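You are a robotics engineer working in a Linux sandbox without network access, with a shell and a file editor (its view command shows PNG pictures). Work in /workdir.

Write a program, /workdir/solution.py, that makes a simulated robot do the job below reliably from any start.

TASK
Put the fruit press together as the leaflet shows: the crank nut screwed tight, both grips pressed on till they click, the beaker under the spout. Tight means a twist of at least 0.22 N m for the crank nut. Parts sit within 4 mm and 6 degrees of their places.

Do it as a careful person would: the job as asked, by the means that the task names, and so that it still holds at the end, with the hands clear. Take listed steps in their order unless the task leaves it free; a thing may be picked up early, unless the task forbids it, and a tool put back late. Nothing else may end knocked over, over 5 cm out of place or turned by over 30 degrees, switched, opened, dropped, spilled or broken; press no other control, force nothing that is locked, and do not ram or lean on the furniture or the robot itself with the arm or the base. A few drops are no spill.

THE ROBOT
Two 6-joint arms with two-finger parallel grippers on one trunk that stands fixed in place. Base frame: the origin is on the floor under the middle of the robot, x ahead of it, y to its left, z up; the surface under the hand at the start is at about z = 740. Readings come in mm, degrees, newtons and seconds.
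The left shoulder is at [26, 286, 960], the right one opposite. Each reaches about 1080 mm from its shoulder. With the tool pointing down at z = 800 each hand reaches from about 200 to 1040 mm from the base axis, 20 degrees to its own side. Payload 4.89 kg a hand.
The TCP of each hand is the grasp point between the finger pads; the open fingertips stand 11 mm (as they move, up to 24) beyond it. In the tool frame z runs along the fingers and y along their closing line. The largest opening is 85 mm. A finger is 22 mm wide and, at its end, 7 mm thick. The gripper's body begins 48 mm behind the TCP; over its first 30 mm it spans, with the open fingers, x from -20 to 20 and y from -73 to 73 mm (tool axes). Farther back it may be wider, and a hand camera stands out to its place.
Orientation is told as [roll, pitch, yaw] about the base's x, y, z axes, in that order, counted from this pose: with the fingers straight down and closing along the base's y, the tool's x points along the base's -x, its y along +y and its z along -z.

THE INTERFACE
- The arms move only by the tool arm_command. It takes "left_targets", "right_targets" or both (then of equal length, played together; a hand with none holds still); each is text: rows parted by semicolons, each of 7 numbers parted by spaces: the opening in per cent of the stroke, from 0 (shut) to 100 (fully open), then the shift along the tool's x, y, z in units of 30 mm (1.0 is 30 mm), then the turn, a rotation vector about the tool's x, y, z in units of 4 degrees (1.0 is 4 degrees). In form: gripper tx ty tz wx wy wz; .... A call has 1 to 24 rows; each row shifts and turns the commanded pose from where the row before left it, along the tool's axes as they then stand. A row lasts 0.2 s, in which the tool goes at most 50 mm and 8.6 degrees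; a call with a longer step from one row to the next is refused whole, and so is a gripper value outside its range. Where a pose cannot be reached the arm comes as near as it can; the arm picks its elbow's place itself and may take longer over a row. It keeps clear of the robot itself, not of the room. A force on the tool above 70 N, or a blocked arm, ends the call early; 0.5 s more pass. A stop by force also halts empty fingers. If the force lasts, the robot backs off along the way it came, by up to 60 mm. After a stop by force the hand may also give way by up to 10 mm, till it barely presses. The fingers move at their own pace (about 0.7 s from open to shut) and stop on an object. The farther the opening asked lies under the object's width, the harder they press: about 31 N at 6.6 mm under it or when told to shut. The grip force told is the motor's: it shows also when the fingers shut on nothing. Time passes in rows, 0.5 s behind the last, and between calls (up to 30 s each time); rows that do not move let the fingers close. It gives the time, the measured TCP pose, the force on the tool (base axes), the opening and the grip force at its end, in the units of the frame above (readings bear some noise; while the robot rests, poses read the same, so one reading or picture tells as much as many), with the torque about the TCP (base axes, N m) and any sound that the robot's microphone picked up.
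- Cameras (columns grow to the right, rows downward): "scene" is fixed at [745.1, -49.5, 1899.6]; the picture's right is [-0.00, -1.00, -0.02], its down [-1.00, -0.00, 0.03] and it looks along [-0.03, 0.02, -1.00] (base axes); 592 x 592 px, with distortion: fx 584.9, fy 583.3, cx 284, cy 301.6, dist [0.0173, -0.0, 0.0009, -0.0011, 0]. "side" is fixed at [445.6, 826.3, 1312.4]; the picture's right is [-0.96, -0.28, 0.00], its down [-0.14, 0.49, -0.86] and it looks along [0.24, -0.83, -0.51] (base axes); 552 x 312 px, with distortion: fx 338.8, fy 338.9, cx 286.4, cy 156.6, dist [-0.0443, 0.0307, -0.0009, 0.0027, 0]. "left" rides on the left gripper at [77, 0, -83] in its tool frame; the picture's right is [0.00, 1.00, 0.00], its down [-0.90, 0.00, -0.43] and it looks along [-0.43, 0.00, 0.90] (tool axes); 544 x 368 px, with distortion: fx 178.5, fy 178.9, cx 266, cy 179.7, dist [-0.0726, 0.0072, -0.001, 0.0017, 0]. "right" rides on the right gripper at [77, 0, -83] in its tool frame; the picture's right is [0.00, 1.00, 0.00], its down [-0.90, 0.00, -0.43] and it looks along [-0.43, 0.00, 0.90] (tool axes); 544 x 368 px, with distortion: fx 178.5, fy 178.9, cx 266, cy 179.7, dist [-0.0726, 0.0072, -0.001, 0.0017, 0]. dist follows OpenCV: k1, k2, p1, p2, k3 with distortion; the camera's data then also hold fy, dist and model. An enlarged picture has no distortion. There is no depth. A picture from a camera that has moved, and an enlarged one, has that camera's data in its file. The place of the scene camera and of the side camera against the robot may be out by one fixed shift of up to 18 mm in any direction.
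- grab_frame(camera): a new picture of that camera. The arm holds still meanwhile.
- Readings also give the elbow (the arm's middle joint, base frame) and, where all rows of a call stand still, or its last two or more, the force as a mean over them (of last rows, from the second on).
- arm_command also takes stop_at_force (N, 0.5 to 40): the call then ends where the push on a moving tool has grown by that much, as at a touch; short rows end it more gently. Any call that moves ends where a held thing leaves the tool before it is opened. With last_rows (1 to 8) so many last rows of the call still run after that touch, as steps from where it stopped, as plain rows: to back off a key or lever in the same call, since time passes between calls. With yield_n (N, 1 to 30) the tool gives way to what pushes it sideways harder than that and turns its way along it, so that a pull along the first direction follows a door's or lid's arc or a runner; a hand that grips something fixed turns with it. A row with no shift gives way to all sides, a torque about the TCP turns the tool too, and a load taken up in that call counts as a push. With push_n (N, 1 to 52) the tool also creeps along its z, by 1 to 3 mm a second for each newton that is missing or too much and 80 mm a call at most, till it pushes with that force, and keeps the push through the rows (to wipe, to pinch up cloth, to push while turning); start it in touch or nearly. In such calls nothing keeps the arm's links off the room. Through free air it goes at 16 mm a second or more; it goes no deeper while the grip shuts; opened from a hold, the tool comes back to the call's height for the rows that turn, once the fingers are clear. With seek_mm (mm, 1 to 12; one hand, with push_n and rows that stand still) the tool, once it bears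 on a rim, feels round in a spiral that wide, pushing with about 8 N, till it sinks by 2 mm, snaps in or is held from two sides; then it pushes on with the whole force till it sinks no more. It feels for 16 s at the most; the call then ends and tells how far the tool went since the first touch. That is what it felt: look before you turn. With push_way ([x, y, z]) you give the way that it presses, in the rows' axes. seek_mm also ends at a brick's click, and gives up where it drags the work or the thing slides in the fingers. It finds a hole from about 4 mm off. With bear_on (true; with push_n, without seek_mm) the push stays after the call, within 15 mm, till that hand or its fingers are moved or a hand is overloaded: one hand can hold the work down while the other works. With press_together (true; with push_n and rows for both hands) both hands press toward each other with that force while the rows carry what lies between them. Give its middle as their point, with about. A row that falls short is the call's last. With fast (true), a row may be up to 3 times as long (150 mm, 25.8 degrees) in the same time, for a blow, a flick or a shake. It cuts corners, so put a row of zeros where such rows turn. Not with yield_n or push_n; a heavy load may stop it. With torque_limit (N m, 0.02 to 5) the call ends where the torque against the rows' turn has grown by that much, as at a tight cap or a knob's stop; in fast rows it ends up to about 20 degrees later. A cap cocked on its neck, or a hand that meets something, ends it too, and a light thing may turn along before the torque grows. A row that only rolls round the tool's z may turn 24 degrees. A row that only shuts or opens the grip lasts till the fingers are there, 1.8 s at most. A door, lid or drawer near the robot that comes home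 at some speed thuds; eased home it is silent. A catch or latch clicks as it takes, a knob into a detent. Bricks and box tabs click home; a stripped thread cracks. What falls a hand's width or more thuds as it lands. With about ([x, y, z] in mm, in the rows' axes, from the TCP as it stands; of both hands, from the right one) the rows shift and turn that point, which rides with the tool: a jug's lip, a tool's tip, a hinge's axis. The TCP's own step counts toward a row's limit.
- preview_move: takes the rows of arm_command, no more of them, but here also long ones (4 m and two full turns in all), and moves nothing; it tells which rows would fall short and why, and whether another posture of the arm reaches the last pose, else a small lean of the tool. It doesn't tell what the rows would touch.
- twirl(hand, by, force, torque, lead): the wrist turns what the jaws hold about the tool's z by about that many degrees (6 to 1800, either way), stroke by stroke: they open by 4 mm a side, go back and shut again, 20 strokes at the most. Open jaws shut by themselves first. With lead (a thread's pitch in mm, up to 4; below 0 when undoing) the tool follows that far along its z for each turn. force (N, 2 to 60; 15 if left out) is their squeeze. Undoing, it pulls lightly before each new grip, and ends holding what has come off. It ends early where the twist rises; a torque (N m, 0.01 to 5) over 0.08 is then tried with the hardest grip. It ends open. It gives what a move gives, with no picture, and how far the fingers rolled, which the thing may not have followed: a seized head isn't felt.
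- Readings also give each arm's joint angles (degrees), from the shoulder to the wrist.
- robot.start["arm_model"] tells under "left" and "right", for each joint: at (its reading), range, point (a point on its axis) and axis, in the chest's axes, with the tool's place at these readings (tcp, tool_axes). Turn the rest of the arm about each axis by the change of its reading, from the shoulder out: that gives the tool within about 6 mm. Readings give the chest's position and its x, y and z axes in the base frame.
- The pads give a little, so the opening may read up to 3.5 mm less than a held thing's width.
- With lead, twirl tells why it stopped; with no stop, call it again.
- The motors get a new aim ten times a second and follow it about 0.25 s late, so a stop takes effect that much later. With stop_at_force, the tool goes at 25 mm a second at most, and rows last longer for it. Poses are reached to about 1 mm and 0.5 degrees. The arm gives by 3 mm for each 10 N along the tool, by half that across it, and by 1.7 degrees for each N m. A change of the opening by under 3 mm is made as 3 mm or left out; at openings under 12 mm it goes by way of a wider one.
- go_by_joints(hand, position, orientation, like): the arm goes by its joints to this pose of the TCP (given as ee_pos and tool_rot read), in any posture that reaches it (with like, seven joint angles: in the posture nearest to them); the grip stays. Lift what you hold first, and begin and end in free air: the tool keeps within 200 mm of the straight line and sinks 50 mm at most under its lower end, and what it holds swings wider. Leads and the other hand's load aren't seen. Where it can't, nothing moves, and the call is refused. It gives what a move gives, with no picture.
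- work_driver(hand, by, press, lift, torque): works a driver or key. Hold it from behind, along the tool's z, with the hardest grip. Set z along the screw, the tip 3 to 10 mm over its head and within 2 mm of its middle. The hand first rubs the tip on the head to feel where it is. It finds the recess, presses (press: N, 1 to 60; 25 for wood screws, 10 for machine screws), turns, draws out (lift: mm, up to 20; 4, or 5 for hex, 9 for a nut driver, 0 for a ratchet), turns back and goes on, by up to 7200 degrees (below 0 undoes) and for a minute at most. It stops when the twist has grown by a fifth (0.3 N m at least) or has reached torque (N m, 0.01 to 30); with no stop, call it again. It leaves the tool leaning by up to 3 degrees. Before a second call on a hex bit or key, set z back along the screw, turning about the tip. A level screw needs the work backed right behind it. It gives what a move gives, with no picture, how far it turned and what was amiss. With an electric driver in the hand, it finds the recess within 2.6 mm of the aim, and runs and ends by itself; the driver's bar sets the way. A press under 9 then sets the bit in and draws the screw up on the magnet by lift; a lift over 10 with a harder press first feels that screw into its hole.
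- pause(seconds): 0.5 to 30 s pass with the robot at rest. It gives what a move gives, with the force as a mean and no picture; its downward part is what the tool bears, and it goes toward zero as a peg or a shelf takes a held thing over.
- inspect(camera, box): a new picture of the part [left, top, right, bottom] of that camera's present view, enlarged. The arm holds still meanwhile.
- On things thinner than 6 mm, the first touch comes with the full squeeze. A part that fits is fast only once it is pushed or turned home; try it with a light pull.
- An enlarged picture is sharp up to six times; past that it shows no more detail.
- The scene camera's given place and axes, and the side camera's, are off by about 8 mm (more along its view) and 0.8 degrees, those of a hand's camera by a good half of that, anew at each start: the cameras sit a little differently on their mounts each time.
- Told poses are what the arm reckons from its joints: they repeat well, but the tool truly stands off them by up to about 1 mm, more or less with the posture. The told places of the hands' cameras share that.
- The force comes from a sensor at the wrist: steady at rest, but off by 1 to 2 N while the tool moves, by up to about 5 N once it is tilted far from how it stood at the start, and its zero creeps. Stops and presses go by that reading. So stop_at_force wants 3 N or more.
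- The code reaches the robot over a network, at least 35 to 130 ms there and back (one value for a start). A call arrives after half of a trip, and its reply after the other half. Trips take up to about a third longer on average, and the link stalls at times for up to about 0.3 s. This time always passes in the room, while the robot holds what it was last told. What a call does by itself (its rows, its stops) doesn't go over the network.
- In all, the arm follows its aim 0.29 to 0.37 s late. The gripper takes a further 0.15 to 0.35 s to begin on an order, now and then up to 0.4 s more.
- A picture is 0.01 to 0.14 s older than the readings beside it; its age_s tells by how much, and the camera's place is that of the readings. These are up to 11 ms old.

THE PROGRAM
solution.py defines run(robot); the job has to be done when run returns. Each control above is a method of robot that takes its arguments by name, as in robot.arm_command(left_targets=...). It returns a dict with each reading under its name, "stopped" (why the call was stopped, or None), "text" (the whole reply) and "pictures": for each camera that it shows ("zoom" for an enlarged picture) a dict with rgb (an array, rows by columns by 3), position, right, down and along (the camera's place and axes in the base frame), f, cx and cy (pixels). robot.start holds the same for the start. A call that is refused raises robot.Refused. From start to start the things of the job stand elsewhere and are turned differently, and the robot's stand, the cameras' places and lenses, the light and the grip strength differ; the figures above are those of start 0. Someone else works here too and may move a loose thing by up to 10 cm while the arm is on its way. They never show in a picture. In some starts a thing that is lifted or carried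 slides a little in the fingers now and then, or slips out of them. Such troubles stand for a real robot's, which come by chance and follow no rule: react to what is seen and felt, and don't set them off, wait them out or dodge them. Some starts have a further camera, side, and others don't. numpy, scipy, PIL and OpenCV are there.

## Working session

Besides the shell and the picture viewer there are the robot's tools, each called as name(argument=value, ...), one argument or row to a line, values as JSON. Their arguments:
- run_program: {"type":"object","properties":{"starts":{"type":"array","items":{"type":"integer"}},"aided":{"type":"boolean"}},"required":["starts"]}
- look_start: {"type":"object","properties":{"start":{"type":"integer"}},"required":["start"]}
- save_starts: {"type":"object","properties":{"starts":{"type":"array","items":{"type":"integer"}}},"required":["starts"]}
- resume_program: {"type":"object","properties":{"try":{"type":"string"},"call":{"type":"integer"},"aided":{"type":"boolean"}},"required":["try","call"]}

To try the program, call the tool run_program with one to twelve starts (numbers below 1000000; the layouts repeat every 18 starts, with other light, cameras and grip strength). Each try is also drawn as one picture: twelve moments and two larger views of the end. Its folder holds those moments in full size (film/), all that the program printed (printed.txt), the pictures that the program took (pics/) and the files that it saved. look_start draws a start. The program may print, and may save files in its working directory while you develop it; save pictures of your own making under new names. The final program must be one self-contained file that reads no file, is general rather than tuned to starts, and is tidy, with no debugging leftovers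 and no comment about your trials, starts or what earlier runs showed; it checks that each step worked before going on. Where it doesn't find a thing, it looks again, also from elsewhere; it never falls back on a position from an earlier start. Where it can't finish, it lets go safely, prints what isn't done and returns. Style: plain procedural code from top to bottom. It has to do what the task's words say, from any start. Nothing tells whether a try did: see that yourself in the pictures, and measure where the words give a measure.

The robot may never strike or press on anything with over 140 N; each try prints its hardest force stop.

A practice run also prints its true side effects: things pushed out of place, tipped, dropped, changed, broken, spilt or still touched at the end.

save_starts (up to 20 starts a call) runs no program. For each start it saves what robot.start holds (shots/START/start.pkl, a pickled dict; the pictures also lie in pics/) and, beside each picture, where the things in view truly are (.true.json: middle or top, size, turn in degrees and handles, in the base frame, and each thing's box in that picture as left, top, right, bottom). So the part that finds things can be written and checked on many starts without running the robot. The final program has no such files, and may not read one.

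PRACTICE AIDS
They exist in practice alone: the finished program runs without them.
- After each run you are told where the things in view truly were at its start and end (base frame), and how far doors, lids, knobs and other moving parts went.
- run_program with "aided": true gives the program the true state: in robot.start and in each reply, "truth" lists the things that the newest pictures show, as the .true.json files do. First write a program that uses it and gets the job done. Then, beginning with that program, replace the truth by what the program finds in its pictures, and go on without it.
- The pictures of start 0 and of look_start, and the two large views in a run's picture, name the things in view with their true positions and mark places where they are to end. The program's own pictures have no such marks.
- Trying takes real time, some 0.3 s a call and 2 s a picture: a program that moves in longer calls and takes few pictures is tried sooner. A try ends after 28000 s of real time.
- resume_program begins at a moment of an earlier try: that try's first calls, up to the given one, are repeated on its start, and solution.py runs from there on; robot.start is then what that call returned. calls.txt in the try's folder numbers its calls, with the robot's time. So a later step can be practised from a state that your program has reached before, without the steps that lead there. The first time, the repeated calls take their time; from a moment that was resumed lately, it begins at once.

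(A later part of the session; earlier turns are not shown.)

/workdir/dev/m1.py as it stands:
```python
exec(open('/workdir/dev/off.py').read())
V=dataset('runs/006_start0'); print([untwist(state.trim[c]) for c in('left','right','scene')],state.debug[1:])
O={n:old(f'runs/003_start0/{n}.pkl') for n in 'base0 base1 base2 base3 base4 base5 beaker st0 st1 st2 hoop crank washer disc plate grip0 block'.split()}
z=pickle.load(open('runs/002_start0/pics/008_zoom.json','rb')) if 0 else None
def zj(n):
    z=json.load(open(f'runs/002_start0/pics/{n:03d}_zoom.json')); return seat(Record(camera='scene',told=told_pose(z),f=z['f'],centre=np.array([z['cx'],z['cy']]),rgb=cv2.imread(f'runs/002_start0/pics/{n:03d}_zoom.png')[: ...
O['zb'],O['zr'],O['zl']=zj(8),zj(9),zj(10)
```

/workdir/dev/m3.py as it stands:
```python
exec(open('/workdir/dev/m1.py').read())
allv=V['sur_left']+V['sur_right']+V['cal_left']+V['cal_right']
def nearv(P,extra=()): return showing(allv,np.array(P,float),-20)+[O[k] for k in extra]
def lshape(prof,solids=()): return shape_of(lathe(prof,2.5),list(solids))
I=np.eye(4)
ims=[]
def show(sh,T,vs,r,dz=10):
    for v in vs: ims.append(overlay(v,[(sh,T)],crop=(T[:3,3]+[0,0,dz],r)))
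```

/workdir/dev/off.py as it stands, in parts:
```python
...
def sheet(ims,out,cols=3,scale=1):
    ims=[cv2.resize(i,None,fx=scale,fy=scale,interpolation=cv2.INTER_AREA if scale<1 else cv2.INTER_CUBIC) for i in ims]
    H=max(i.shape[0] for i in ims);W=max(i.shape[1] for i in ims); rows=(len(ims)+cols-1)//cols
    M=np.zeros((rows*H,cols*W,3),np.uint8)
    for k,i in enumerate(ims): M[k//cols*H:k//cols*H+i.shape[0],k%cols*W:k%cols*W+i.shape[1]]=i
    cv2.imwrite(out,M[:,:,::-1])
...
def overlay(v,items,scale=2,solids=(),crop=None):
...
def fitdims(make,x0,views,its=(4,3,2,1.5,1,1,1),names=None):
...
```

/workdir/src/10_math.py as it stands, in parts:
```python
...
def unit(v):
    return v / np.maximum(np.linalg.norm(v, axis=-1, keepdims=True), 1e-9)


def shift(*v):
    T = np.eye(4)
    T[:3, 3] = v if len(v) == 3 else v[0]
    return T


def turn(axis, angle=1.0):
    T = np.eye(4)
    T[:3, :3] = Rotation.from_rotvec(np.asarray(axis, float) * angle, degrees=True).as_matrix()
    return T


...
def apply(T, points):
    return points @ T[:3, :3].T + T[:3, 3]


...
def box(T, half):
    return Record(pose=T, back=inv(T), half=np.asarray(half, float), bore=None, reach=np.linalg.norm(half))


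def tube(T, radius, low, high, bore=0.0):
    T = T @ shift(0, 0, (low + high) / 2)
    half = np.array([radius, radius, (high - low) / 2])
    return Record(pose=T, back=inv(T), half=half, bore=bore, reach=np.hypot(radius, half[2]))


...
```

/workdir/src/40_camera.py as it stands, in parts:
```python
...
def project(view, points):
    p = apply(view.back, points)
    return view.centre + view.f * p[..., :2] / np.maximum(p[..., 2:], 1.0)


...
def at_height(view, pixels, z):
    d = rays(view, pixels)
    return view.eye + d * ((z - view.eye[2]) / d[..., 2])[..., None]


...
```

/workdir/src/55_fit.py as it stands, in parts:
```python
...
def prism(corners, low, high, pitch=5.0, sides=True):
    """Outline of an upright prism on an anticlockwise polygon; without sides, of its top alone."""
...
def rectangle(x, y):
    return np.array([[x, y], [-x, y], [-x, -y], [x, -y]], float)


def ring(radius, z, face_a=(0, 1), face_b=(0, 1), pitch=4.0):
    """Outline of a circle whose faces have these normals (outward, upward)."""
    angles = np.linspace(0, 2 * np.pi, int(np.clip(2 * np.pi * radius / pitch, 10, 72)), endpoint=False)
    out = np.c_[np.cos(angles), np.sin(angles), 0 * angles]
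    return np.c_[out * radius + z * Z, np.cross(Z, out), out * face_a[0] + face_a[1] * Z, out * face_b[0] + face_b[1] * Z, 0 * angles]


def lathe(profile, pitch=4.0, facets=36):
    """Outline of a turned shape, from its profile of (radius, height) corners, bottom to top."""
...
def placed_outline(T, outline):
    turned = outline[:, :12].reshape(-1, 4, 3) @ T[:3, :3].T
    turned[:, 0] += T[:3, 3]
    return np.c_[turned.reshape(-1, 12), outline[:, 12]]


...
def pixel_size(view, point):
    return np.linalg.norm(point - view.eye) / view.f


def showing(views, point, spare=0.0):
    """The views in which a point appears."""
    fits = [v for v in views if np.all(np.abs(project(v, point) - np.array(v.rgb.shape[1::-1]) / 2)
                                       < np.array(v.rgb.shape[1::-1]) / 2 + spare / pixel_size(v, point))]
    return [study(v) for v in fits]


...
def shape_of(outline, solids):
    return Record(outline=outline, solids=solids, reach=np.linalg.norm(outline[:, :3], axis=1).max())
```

View /workdir/tmp/a.png

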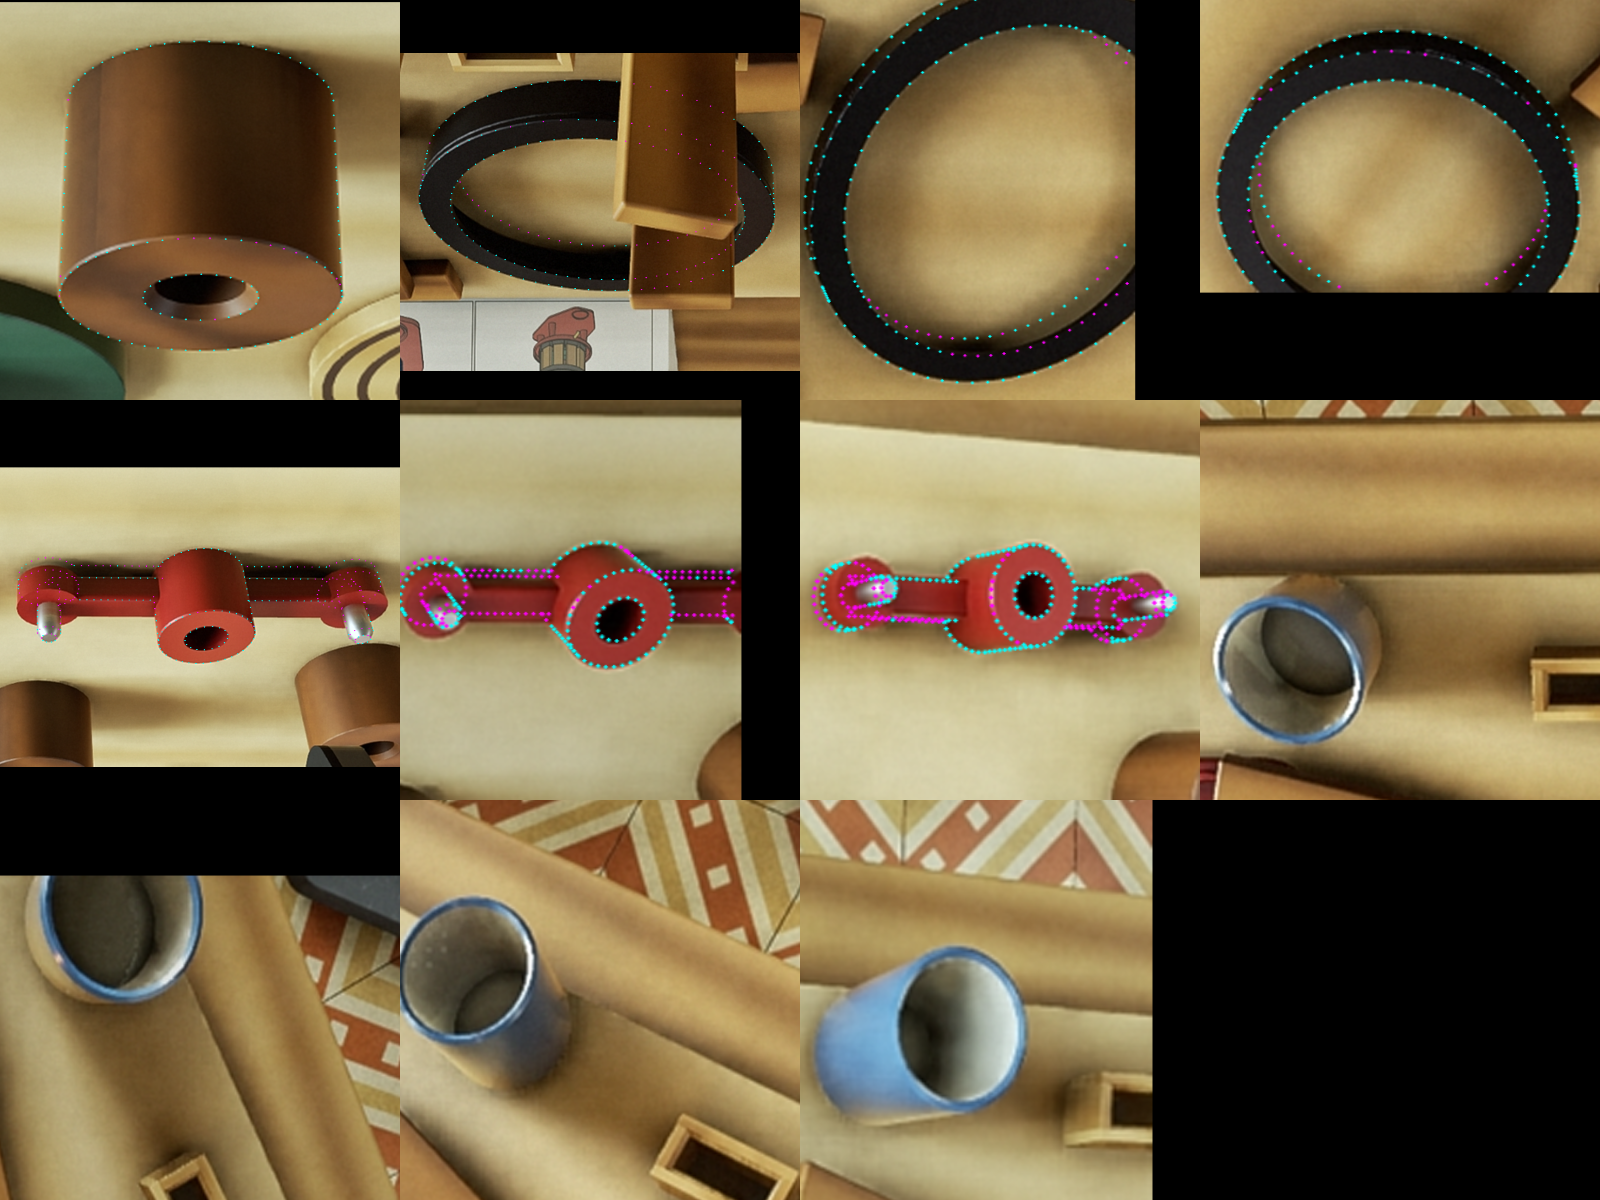

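View /workdir/tmp/b.png

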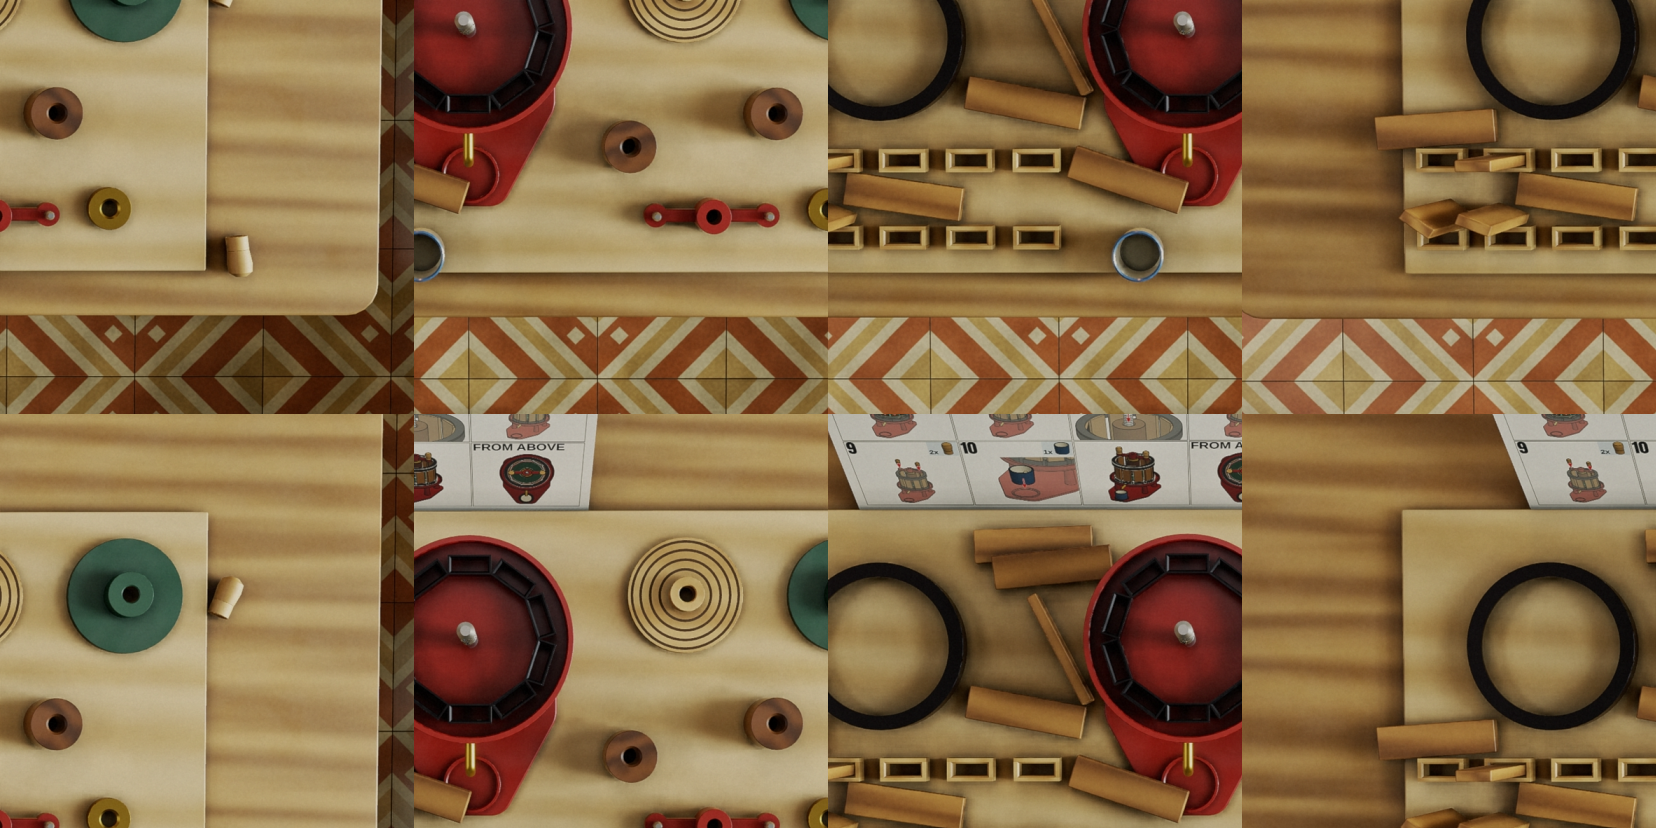

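```bash
cd /workdir; cat > dev/t1.py <<'E'
exec(open('/workdir/dev/m3.py').read())
def mk(x):
    h,H,a,b,t,e,pr,ph,L,c,eb,et=x[4:]
    o=[lathe([(0,0),(h,0),(h,H),(c,H),(c,H-2)],2.5),prism(rectangle(L,a),b,t,2.5)]
    so=[tube(I,h,0,H),box(shift(0,0,(b+t)/2),[L,a,(t-b)/2])]
    for s in(-1,1):
        o+=[placed_outline(shift(s*L,0,0),lathe([(0,eb),(e,eb),(e,et),(pr,et),(pr,ph-2),(pr-1.3,ph),(0,ph)],2.5))]; so+=[tube(shift(s*L,0,0),e,eb,et),tube(shift(s*L,0,0),pr,eb,ph)]
    return shape_of(np.vstack(o),so),shift(x[:3])@turn(Z,x[3])
vs=nearv((630,-244,760),['crank']); x=fitdims(mk,[629.7,-244.7,753,90,16,26,6,5,13,10.5,4,26,52,7,5,13],vs); print('crank',x); 
sh,T=mk(x); sheet([overlay(O['crank'],[(sh,T)],3)],'tmp/c.png',1)
def mk(x):
    R0,R1,H,w,f=x[3:]
    return lshape([(0,0),(R0,0),(R1,H),(R1-w,H),(R0-w,f),(0,f)],[tube(I,R0,0,H,R0-w)]),shift(x[:3])
vs=nearv((600,28,780),['beaker']); x=fitdims(mk,[600,28,753,21,22,42,2.5,3],vs,(8,6,4,3,2,1,1)); print('beaker',x); show(*mk(x),[vs[-1]]+vs[:3],45,20)
def mk(x):
    r0,l1,r1,l2,r2,l3,r3,L=x[5:]
    return lshape([(0,0),(r0,0),(r0,l1),(r1,l2),(r2,l3),(r3,L),(0,L)],[tube(I,r0,0,L)]),shift(x[:3])@turn(Z,x[3])@turn(Y,x[4])
g=O['grip0']; print(at_height(g,np.array([[338,225],[175,80]]),750))
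ims.append(cv2.resize(g.rgb,None,fx=1.5,fy=1.5)[:400,150:550])
for v in nearv((850,-460,750))[:7]: ims.append(overlay(v,[],crop=((850,-460,750),30)))
sheet(ims,'tmp/a.png',4)
E
time python3 dev/t1.py
```

```text
[array([ 0.23,  4.37,  2.48, -0.59, -0.38,  0.36]), array([-0.16,  1.63, -5.87,  0.08,  0.31, -0.31]), array([ -2.21,   2.35, -18.13,   0.16,   0.8 ,   0.1 ])] (array([[0.35, 0.31, 0.27, 0.05, 0.05, 0.03],
       [0.42, 0.41, 0.28, 0.06, 0.06, 0.04],
       [1.48, 2.26, 0.66, 0.11, 0.07, 0.03]]), np.float64(0.4301635402096923), 698)
crank [ 629.92 -244.68  753.16   89.9    15.72   25.55    4.96    3.61   13.38   10.81    3.84   25.7    51.92    7.      3.61   13.59]
beaker [597.57  26.88 751.91  21.64  21.33  42.68   0.56   1.73]
[[ 612.38 -479.96  750.  ]
 [ 574.43 -486.19  750.  ]]
real	0m5.979s
user	0m8.868s
sys	0m0.214s
```

View /workdir/tmp/a.png

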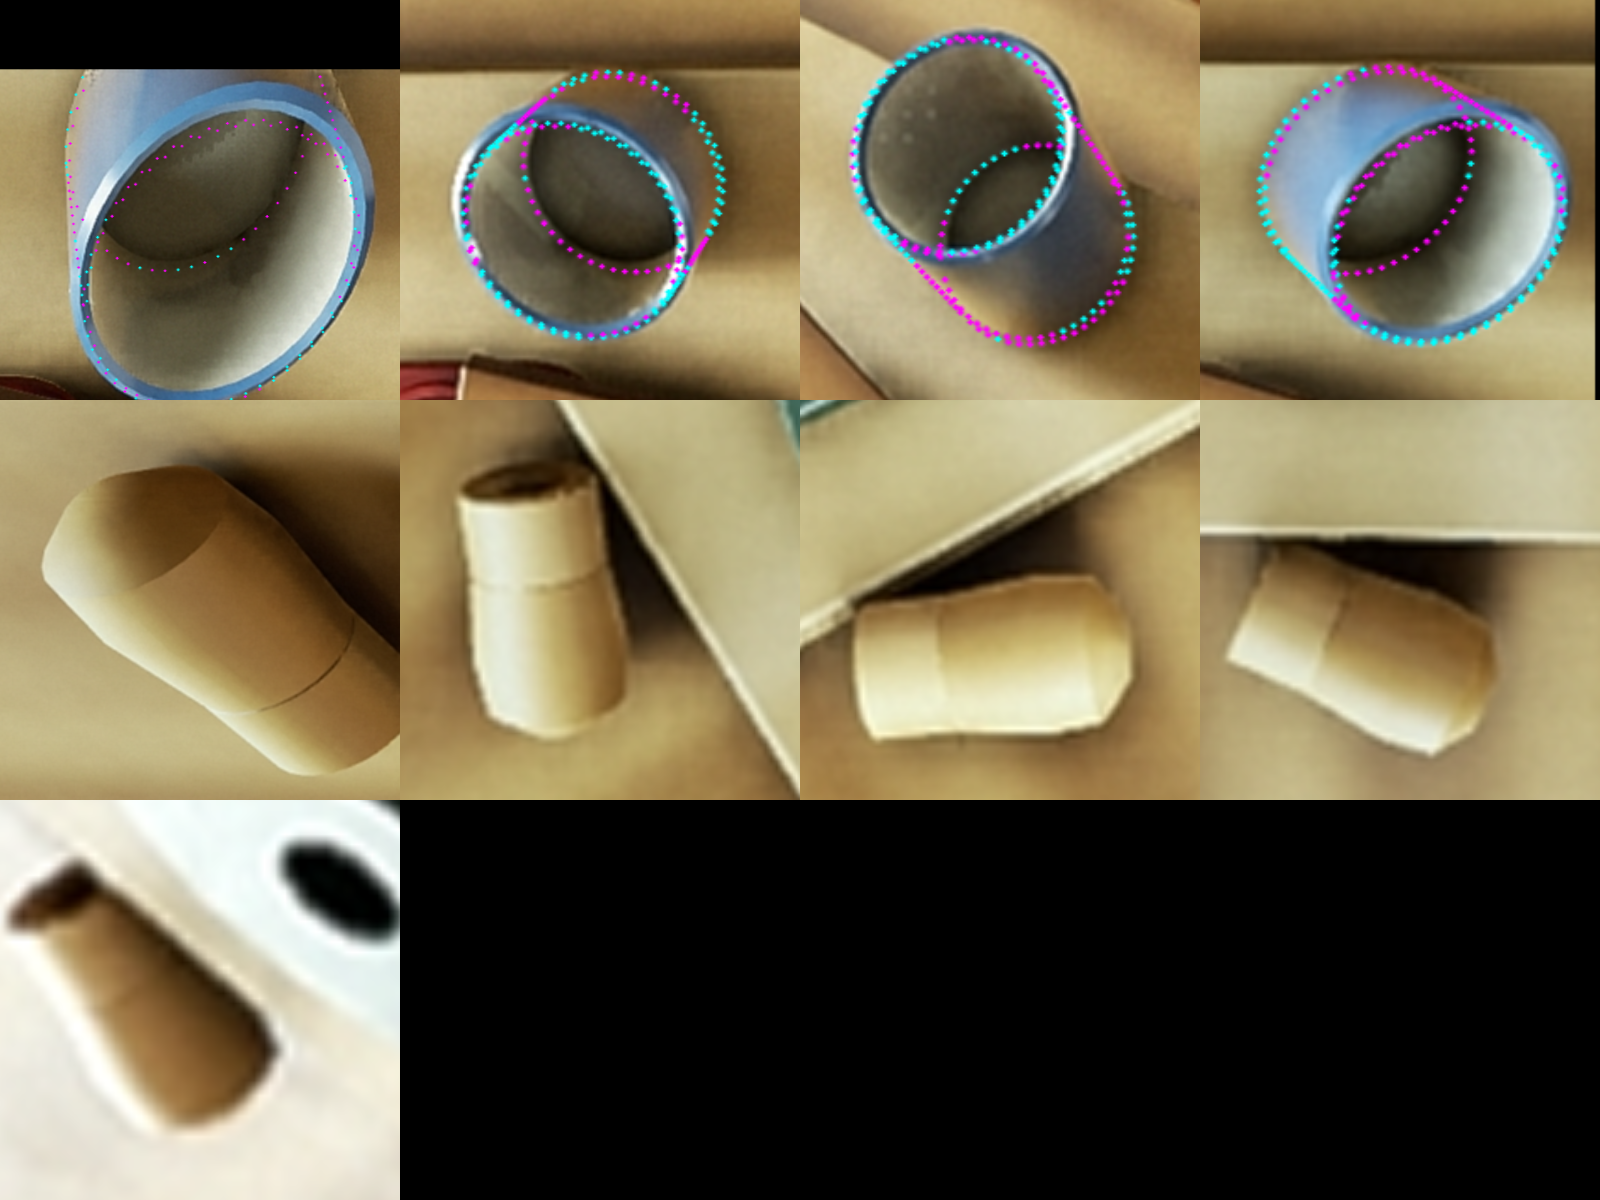

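View /workdir/tmp/c.png

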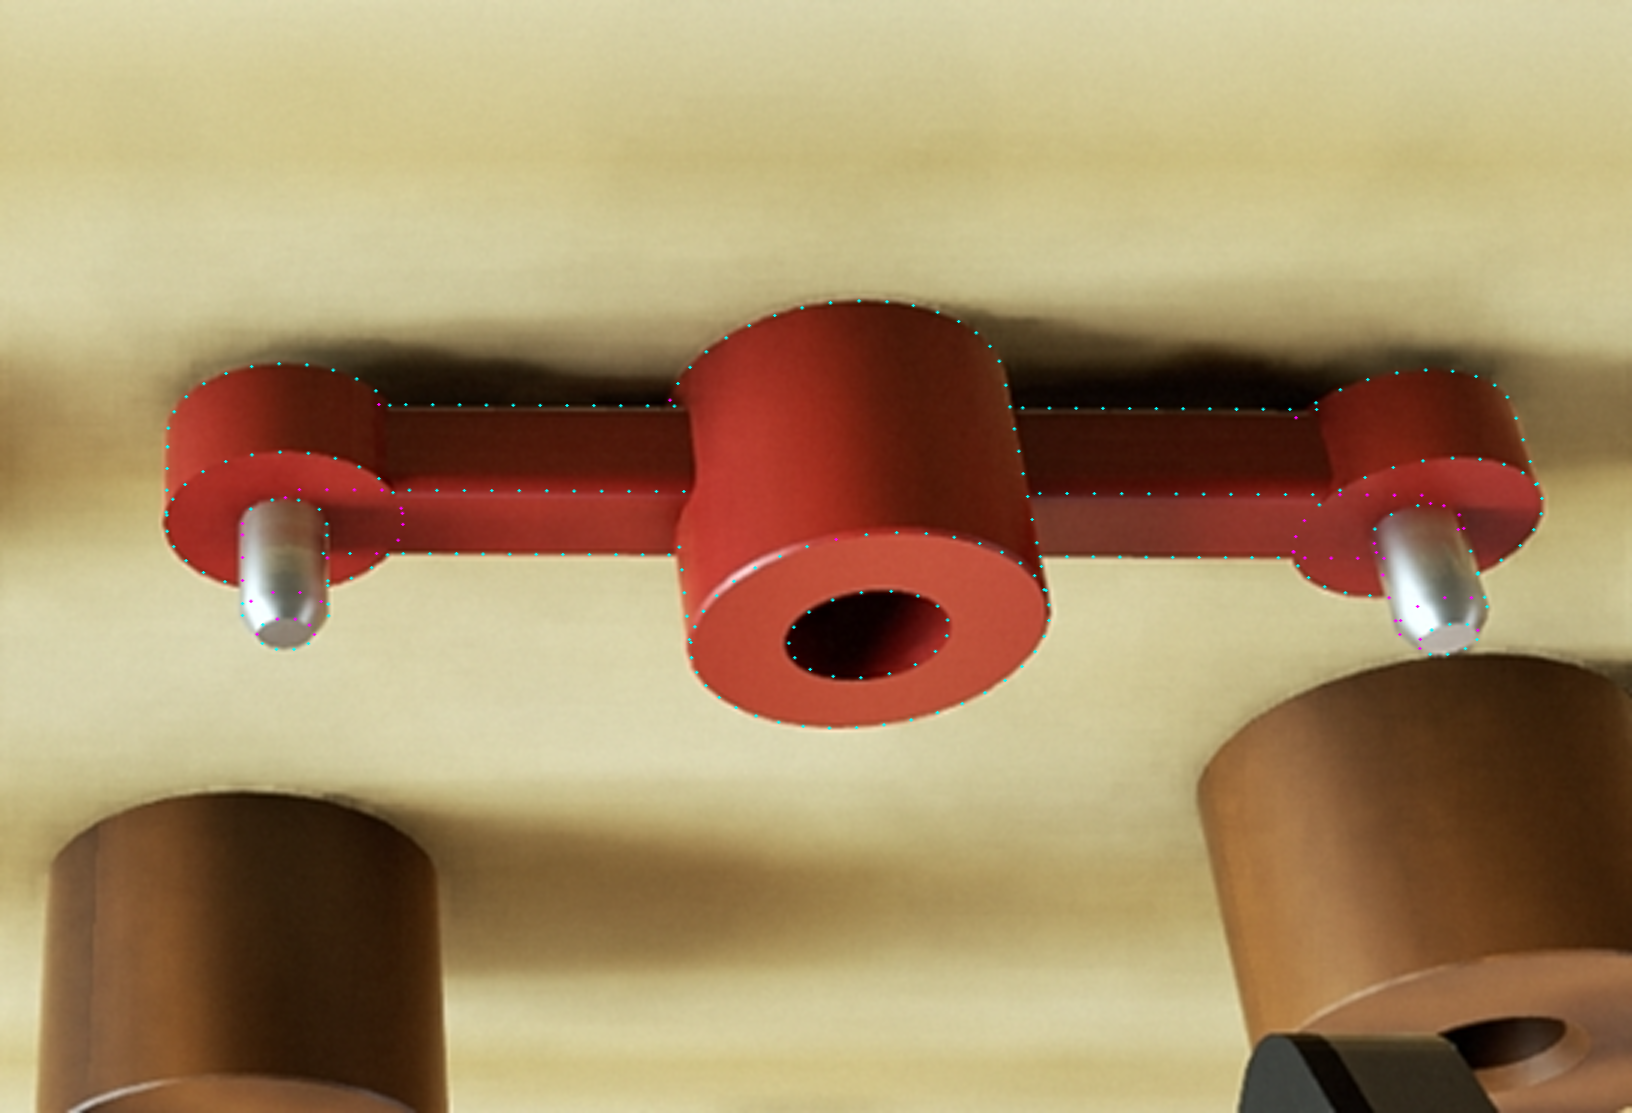

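```bash
cd /workdir; cat > dev/t1.py <<'E'
exec(open('/workdir/dev/m3.py').read())
def mk(x):
    R0,R1,H,w,f=x[3:]
    return lshape([(0,0),(R0,0),(R1,H),(R1-w,H),(R0-w,f),(0,f)],[tube(I,R0,0,H,R0-w)]),shift(x[:3])
vs=nearv((600,28,780),['beaker']); x=fitdims(mk,[596,26,753,22,23,42,2.5,3],vs,(2,2,2,1,1)); print('beaker',x); show(*mk(x),[vs[-1]]+vs[:3],45,20)
def mk(x):
    r0,l1,r1,l2,r2,l3,r3,L=x[5:]
    return lshape([(0,0),(r0,0),(r0,l1),(r1,l2),(r2,l3),(r3,L),(0,L)],[tube(I,r0,0,L)]),shift(x[:3])@turn(Z,x[3])@turn(Y,x[4])
g=O['grip0']
vs=nearv((595,-483,750),['grip0']); x=fitdims(mk,[612,-480,750,189,90,10,12,12,26,11,34,5,39],vs,(3,3,2,2,2,1,1)); print('grip',x); show(*mk(x),[vs[-1]]+vs[:3],45,0)
sheet(ims,'tmp/a.png',4)
sheet([overlay(g,[mk(x)],3)],'tmp/c.png',1)
E
time python3 dev/t1.py
```

```text
[array([ 0.23,  4.37,  2.48, -0.59, -0.38,  0.36]), array([-0.16,  1.63, -5.87,  0.08,  0.31, -0.31]), array([ -2.21,   2.35, -18.13,   0.16,   0.8 ,   0.1 ])] (array([[0.35, 0.31, 0.27, 0.05, 0.05, 0.03],
       [0.42, 0.41, 0.28, 0.06, 0.06, 0.04],
       [1.48, 2.26, 0.66, 0.11, 0.07, 0.03]]), np.float64(0.4301635402096923), 698)
beaker [596.05  26.33 753.96  21.51  23.12  39.5    2.63   3.42]
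grip [ 607.58 -479.01  749.96  185.86   86.6    10.06   10.96   11.59   26.05   10.43   33.94    3.76   38.63]
real	0m5.690s
user	0m8.712s
sys	0m0.293s
```

View /workdir/tmp/a.png

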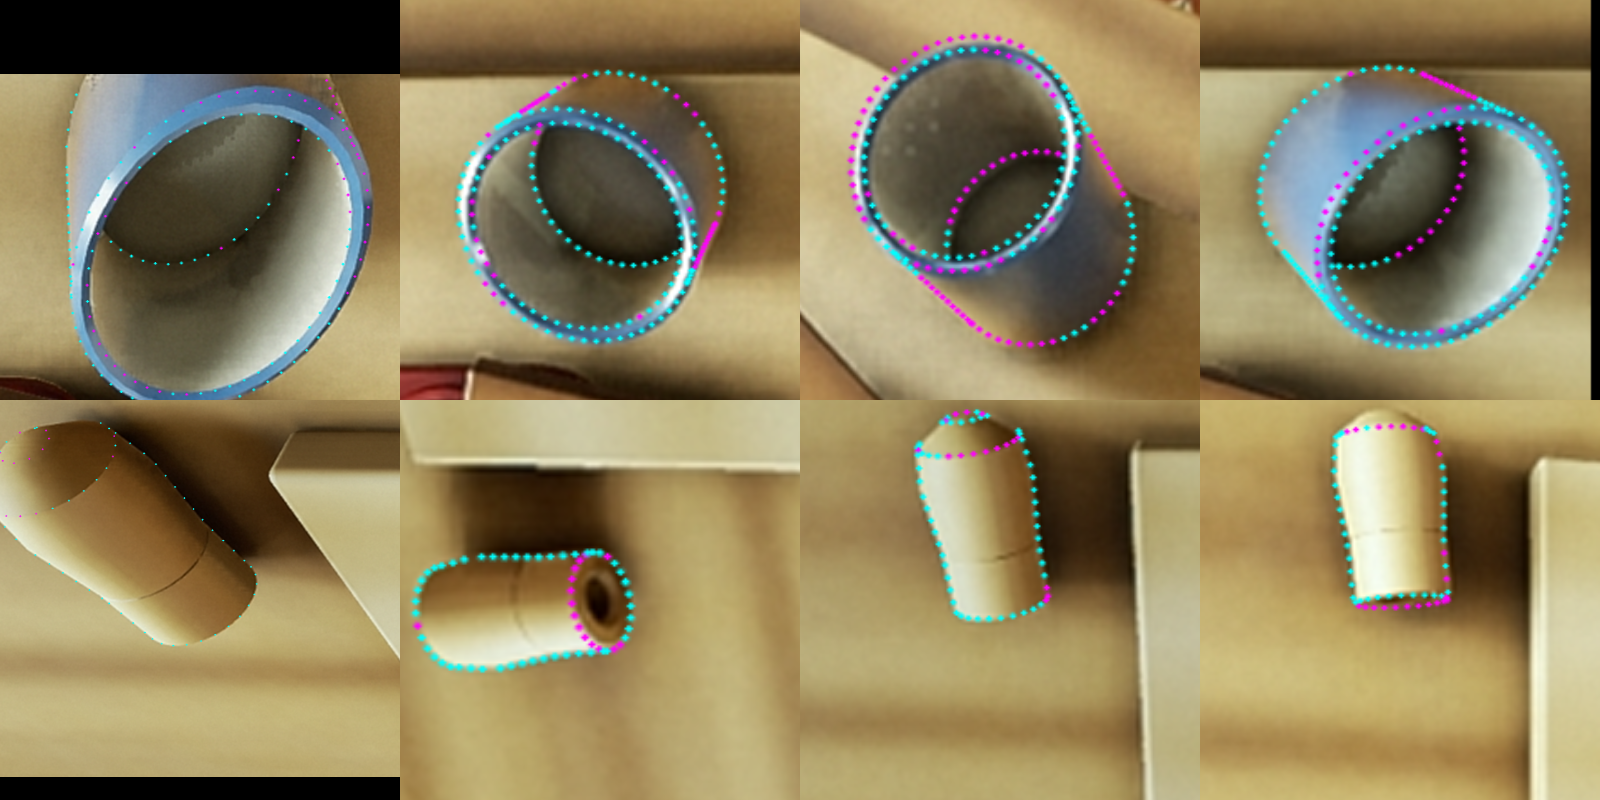

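```bash
cd /workdir; cat > dev/t1.py <<'E'
exec(open('/workdir/dev/m3.py').read())
def deca(a): return apply(np.eye(4),np.array([apply(turn(Z,18+36*k),X*a/np.cos(np.radians(18))) for k in range(10)]))[:,:2]
def mk(x):
    R,w,zr,zb,a0,a1,zs,zf,h0,h1,hw,cx,r0,r1,zc,zt,st,sr=x[4:]
    o=[lathe([(0,zb),(R,zb),(R,zr),(R-w,zr),(R-w,zf),(0,zf)],3),prism(deca(a1),zf,zs,3,False),prism(deca(a0),zf,zs,3,False)]
    o+=[placed_outline(turn(Z,36*k)@shift((h0+h1)/2,0,0),prism(rectangle((h1-h0)/2,hw),zf,zs,3,False)) for k in range(10)]
    o+=[placed_outline(shift(cx,0,0),lathe([(r1,zt),(r1,zc),(r0,zc),(r0,zt),(0,zt)],3)),lathe([(sr,zf),(sr,120)],3),ring(3.75,st)]
    so=[tube(I,R,zb,zf),tube(I,R,zb,zr,R-w),tube(I,7,zf,st)]
    return shape_of(np.vstack(o),so),shift(x[:3])@turn(Z,x[3])
vs=nearv((800,-20,820),['base0','base1','base2','base3','base5','base4','zb']); 
x0=[800.8,-19.6,753,180,95,5,78,60,56,74,84,64,58,72,17,130,23,26,9,5,212.3,6.5]
x=fitdims(mk,x0,vs,(3,3,2,2,1,1,1)); print('press',x)
sheet([overlay(O[k],[mk(x)],2) for k in ('base0','base2','base3','base5')],'tmp/c.png',2,0.9)
sheet([overlay(O[k],[mk(x)],3) for k in ('zb',)],'tmp/a.png',1,0.8)
E
time python3 dev/t1.py
```

```text
[array([ 0.23,  4.37,  2.48, -0.59, -0.38,  0.36]), array([-0.16,  1.63, -5.87,  0.08,  0.31, -0.31]), array([ -2.21,   2.35, -18.13,   0.16,   0.8 ,   0.1 ])] (array([[0.35, 0.31, 0.27, 0.05, 0.05, 0.03],
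       [0.42, 0.41, 0.28, 0.06, 0.06, 0.04],
       [1.48, 2.26, 0.66, 0.11, 0.07, 0.03]]), np.float64(0.4301635402096923), 698)
press [800.5  -19.43 752.65 179.97  91.66   0.38  77.56  57.35  56.32  73.54  84.56  63.08  58.02  72.41  17.46 130.22  22.89  25.6    9.95   6.47 212.98   7.1 ]
real	0m7.222s
user	0m10.174s
sys	0m0.272s
```

View /workdir/tmp/c.png

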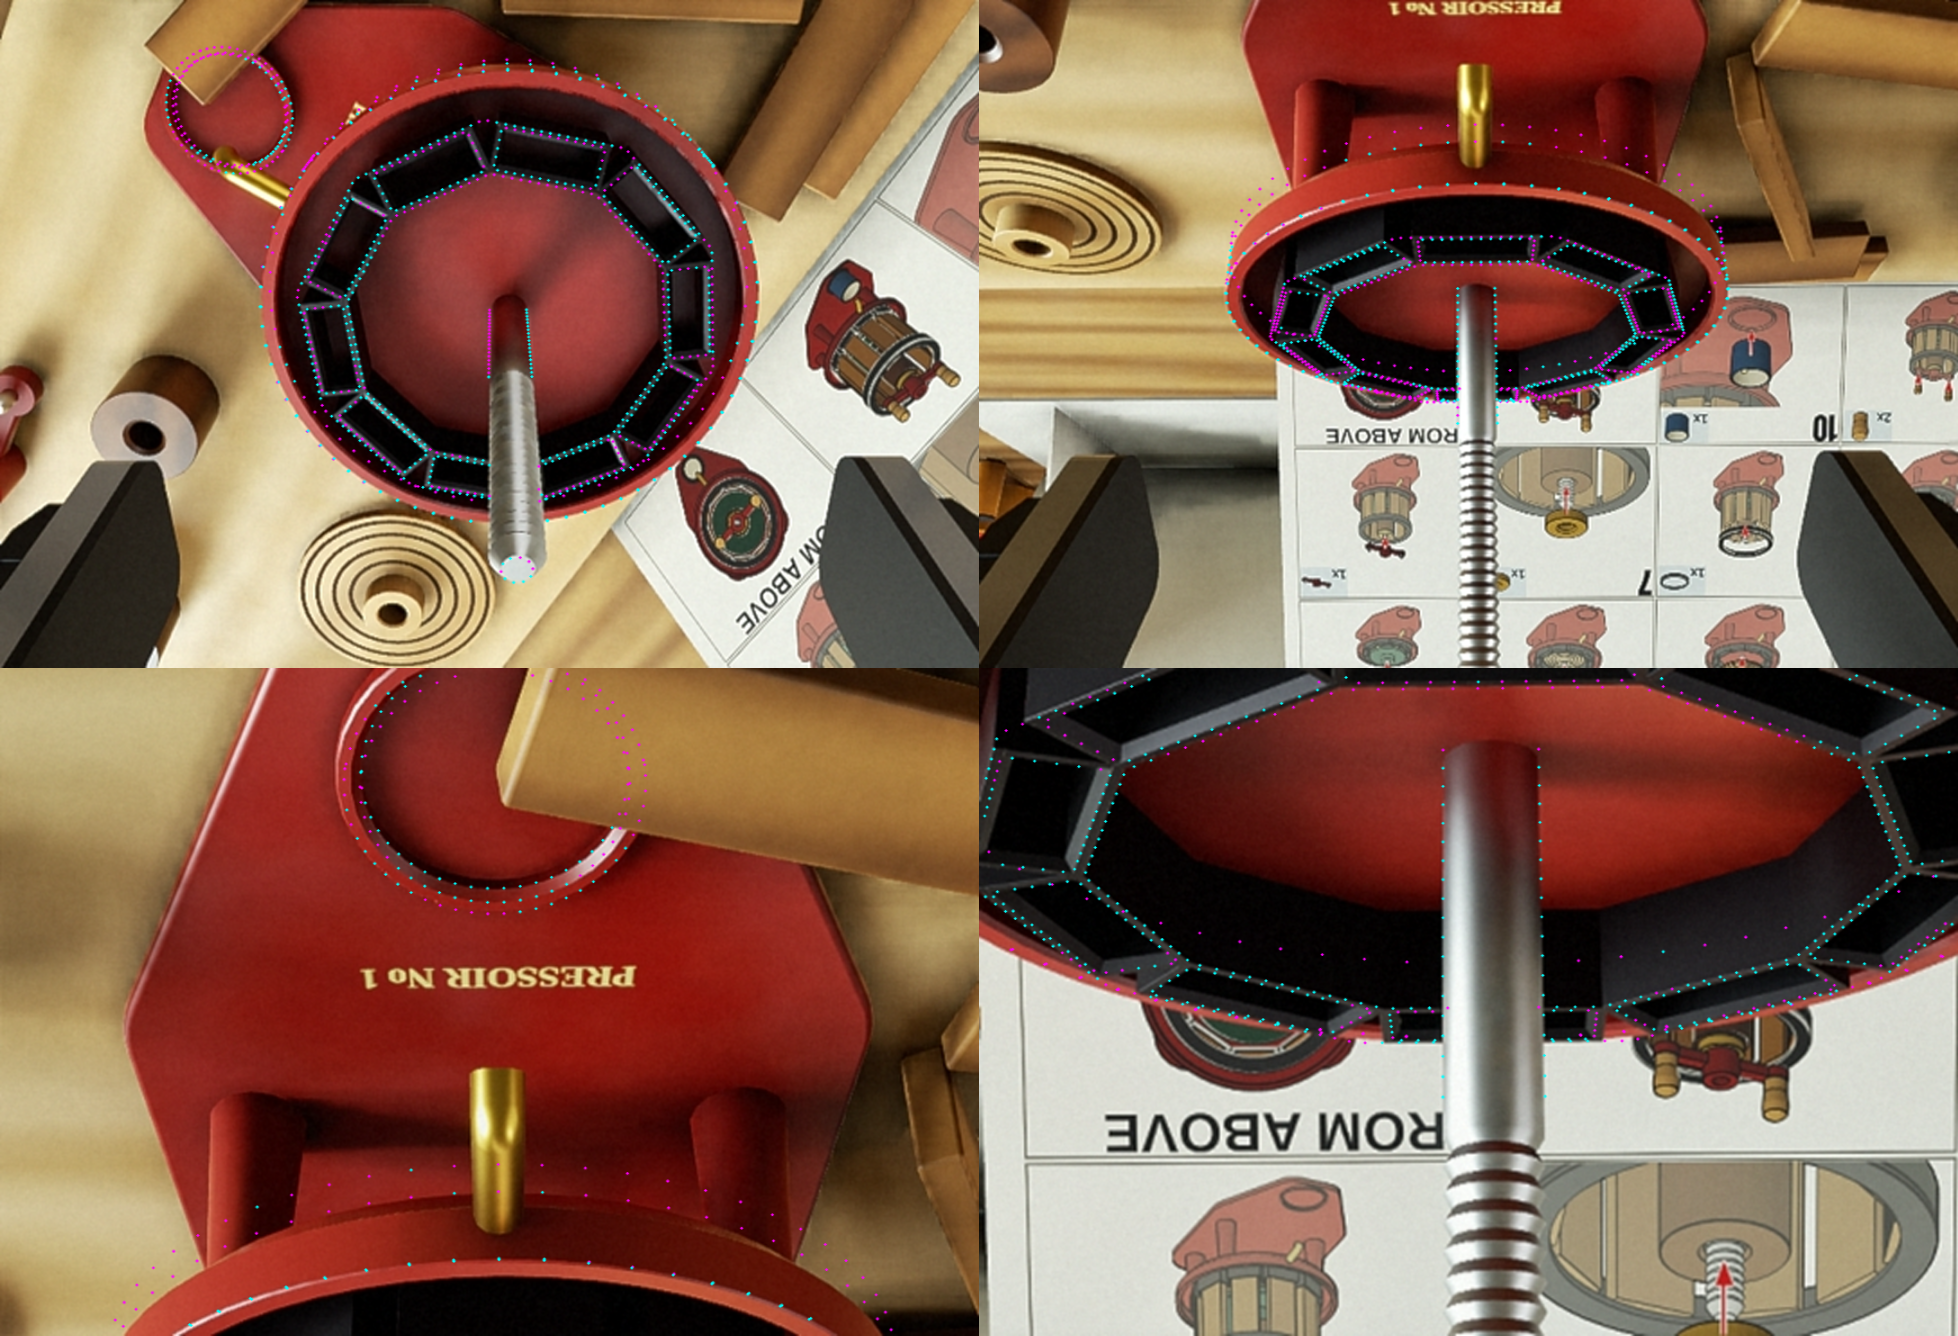

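```bash
cd /workdir; cat > dev/t1.py <<'E'
exec(open('/workdir/dev/m3.py').read())
P=shift(800.5,-19.43,752.65)@turn(Z,180)
def ortho(v,z,lo,hi,pitch):
    g=np.stack(np.meshgrid(np.arange(lo[0],hi[0],pitch),np.arange(lo[1],hi[1],pitch),[z],indexing='ij'),-1)[:,:,0]
    px=project(v,apply(P,g)).astype(np.float32); im=cv2.remap(v.rgb,px[...,0],px[...,1],cv2.INTER_CUBIC)
    for a in range(-200,201,20):
        r=int((a-lo[0])/pitch); c=int((a-lo[1])/pitch)
        if 0<=r<im.shape[0]: im[r,::6]=(0,255,255); cv2.putText(im,str(a),(0,r),0,.4,(255,255,255))
        if 0<=c<im.shape[1]: im[::6,c]=(0,255,255); cv2.putText(im,str(a),(c,12),0,.4,(255,255,255))
    return im
sheet([ortho(v,6,(-110,-120),(180,120),.4) for v in (O['base3'],O['base2'],O['zb'],V['cal_left'][1],V['cal_right'][1],O['base1'])],'tmp/a.png',3)
def side(v,lo,hi,pitch):
    g=np.stack(np.meshgrid(np.arange(lo[0],hi[0],pitch),[0],np.arange(hi[1],lo[1],-pitch),indexing='ij'),-1)[:,0].transpose(1,0,2)
    px=project(v,apply(P,g)).astype(np.float32); im=cv2.remap(v.rgb,px[...,0],px[...,1],cv2.INTER_CUBIC)
    for a in range(-200,201,10):
        c=int((a-lo[0])/pitch); r=int((hi[1]-a)/pitch)
        if 0<=r<im.shape[0]: im[r,::6]=(0,255,255); cv2.putText(im,str(a),(0,r),0,.4,(255,255,255))
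        if 0<=c<im.shape[1]: im[::6,c]=(0,255,255); cv2.putText(im,str(a),(c,12),0,.4,(255,255,255))
    return im
vs=[v for v in showing(allv+[O['base0'],O['base1']],apply(P,np.array([110.,0,65])),-10)]
vs.sort(key=lambda v:-abs(unit(v.eye-P[:3,3])[1])/pixel_size(v,P[:3,3]))
sheet([side(v,(80,35),(140,90),.15) for v in vs[:8]],'tmp/b.png',4)
E
time python3 dev/t1.py
```

```text
[array([ 0.23,  4.37,  2.48, -0.59, -0.38,  0.36]), array([-0.16,  1.63, -5.87,  0.08,  0.31, -0.31]), array([ -2.21,   2.35, -18.13,   0.16,   0.8 ,   0.1 ])] (array([[0.35, 0.31, 0.27, 0.05, 0.05, 0.03],
       [0.42, 0.41, 0.28, 0.06, 0.06, 0.04],
       [1.48, 2.26, 0.66, 0.11, 0.07, 0.03]]), np.float64(0.4301635402096923), 698)
real	0m5.506s
user	0m8.551s
sys	0m0.267s
```

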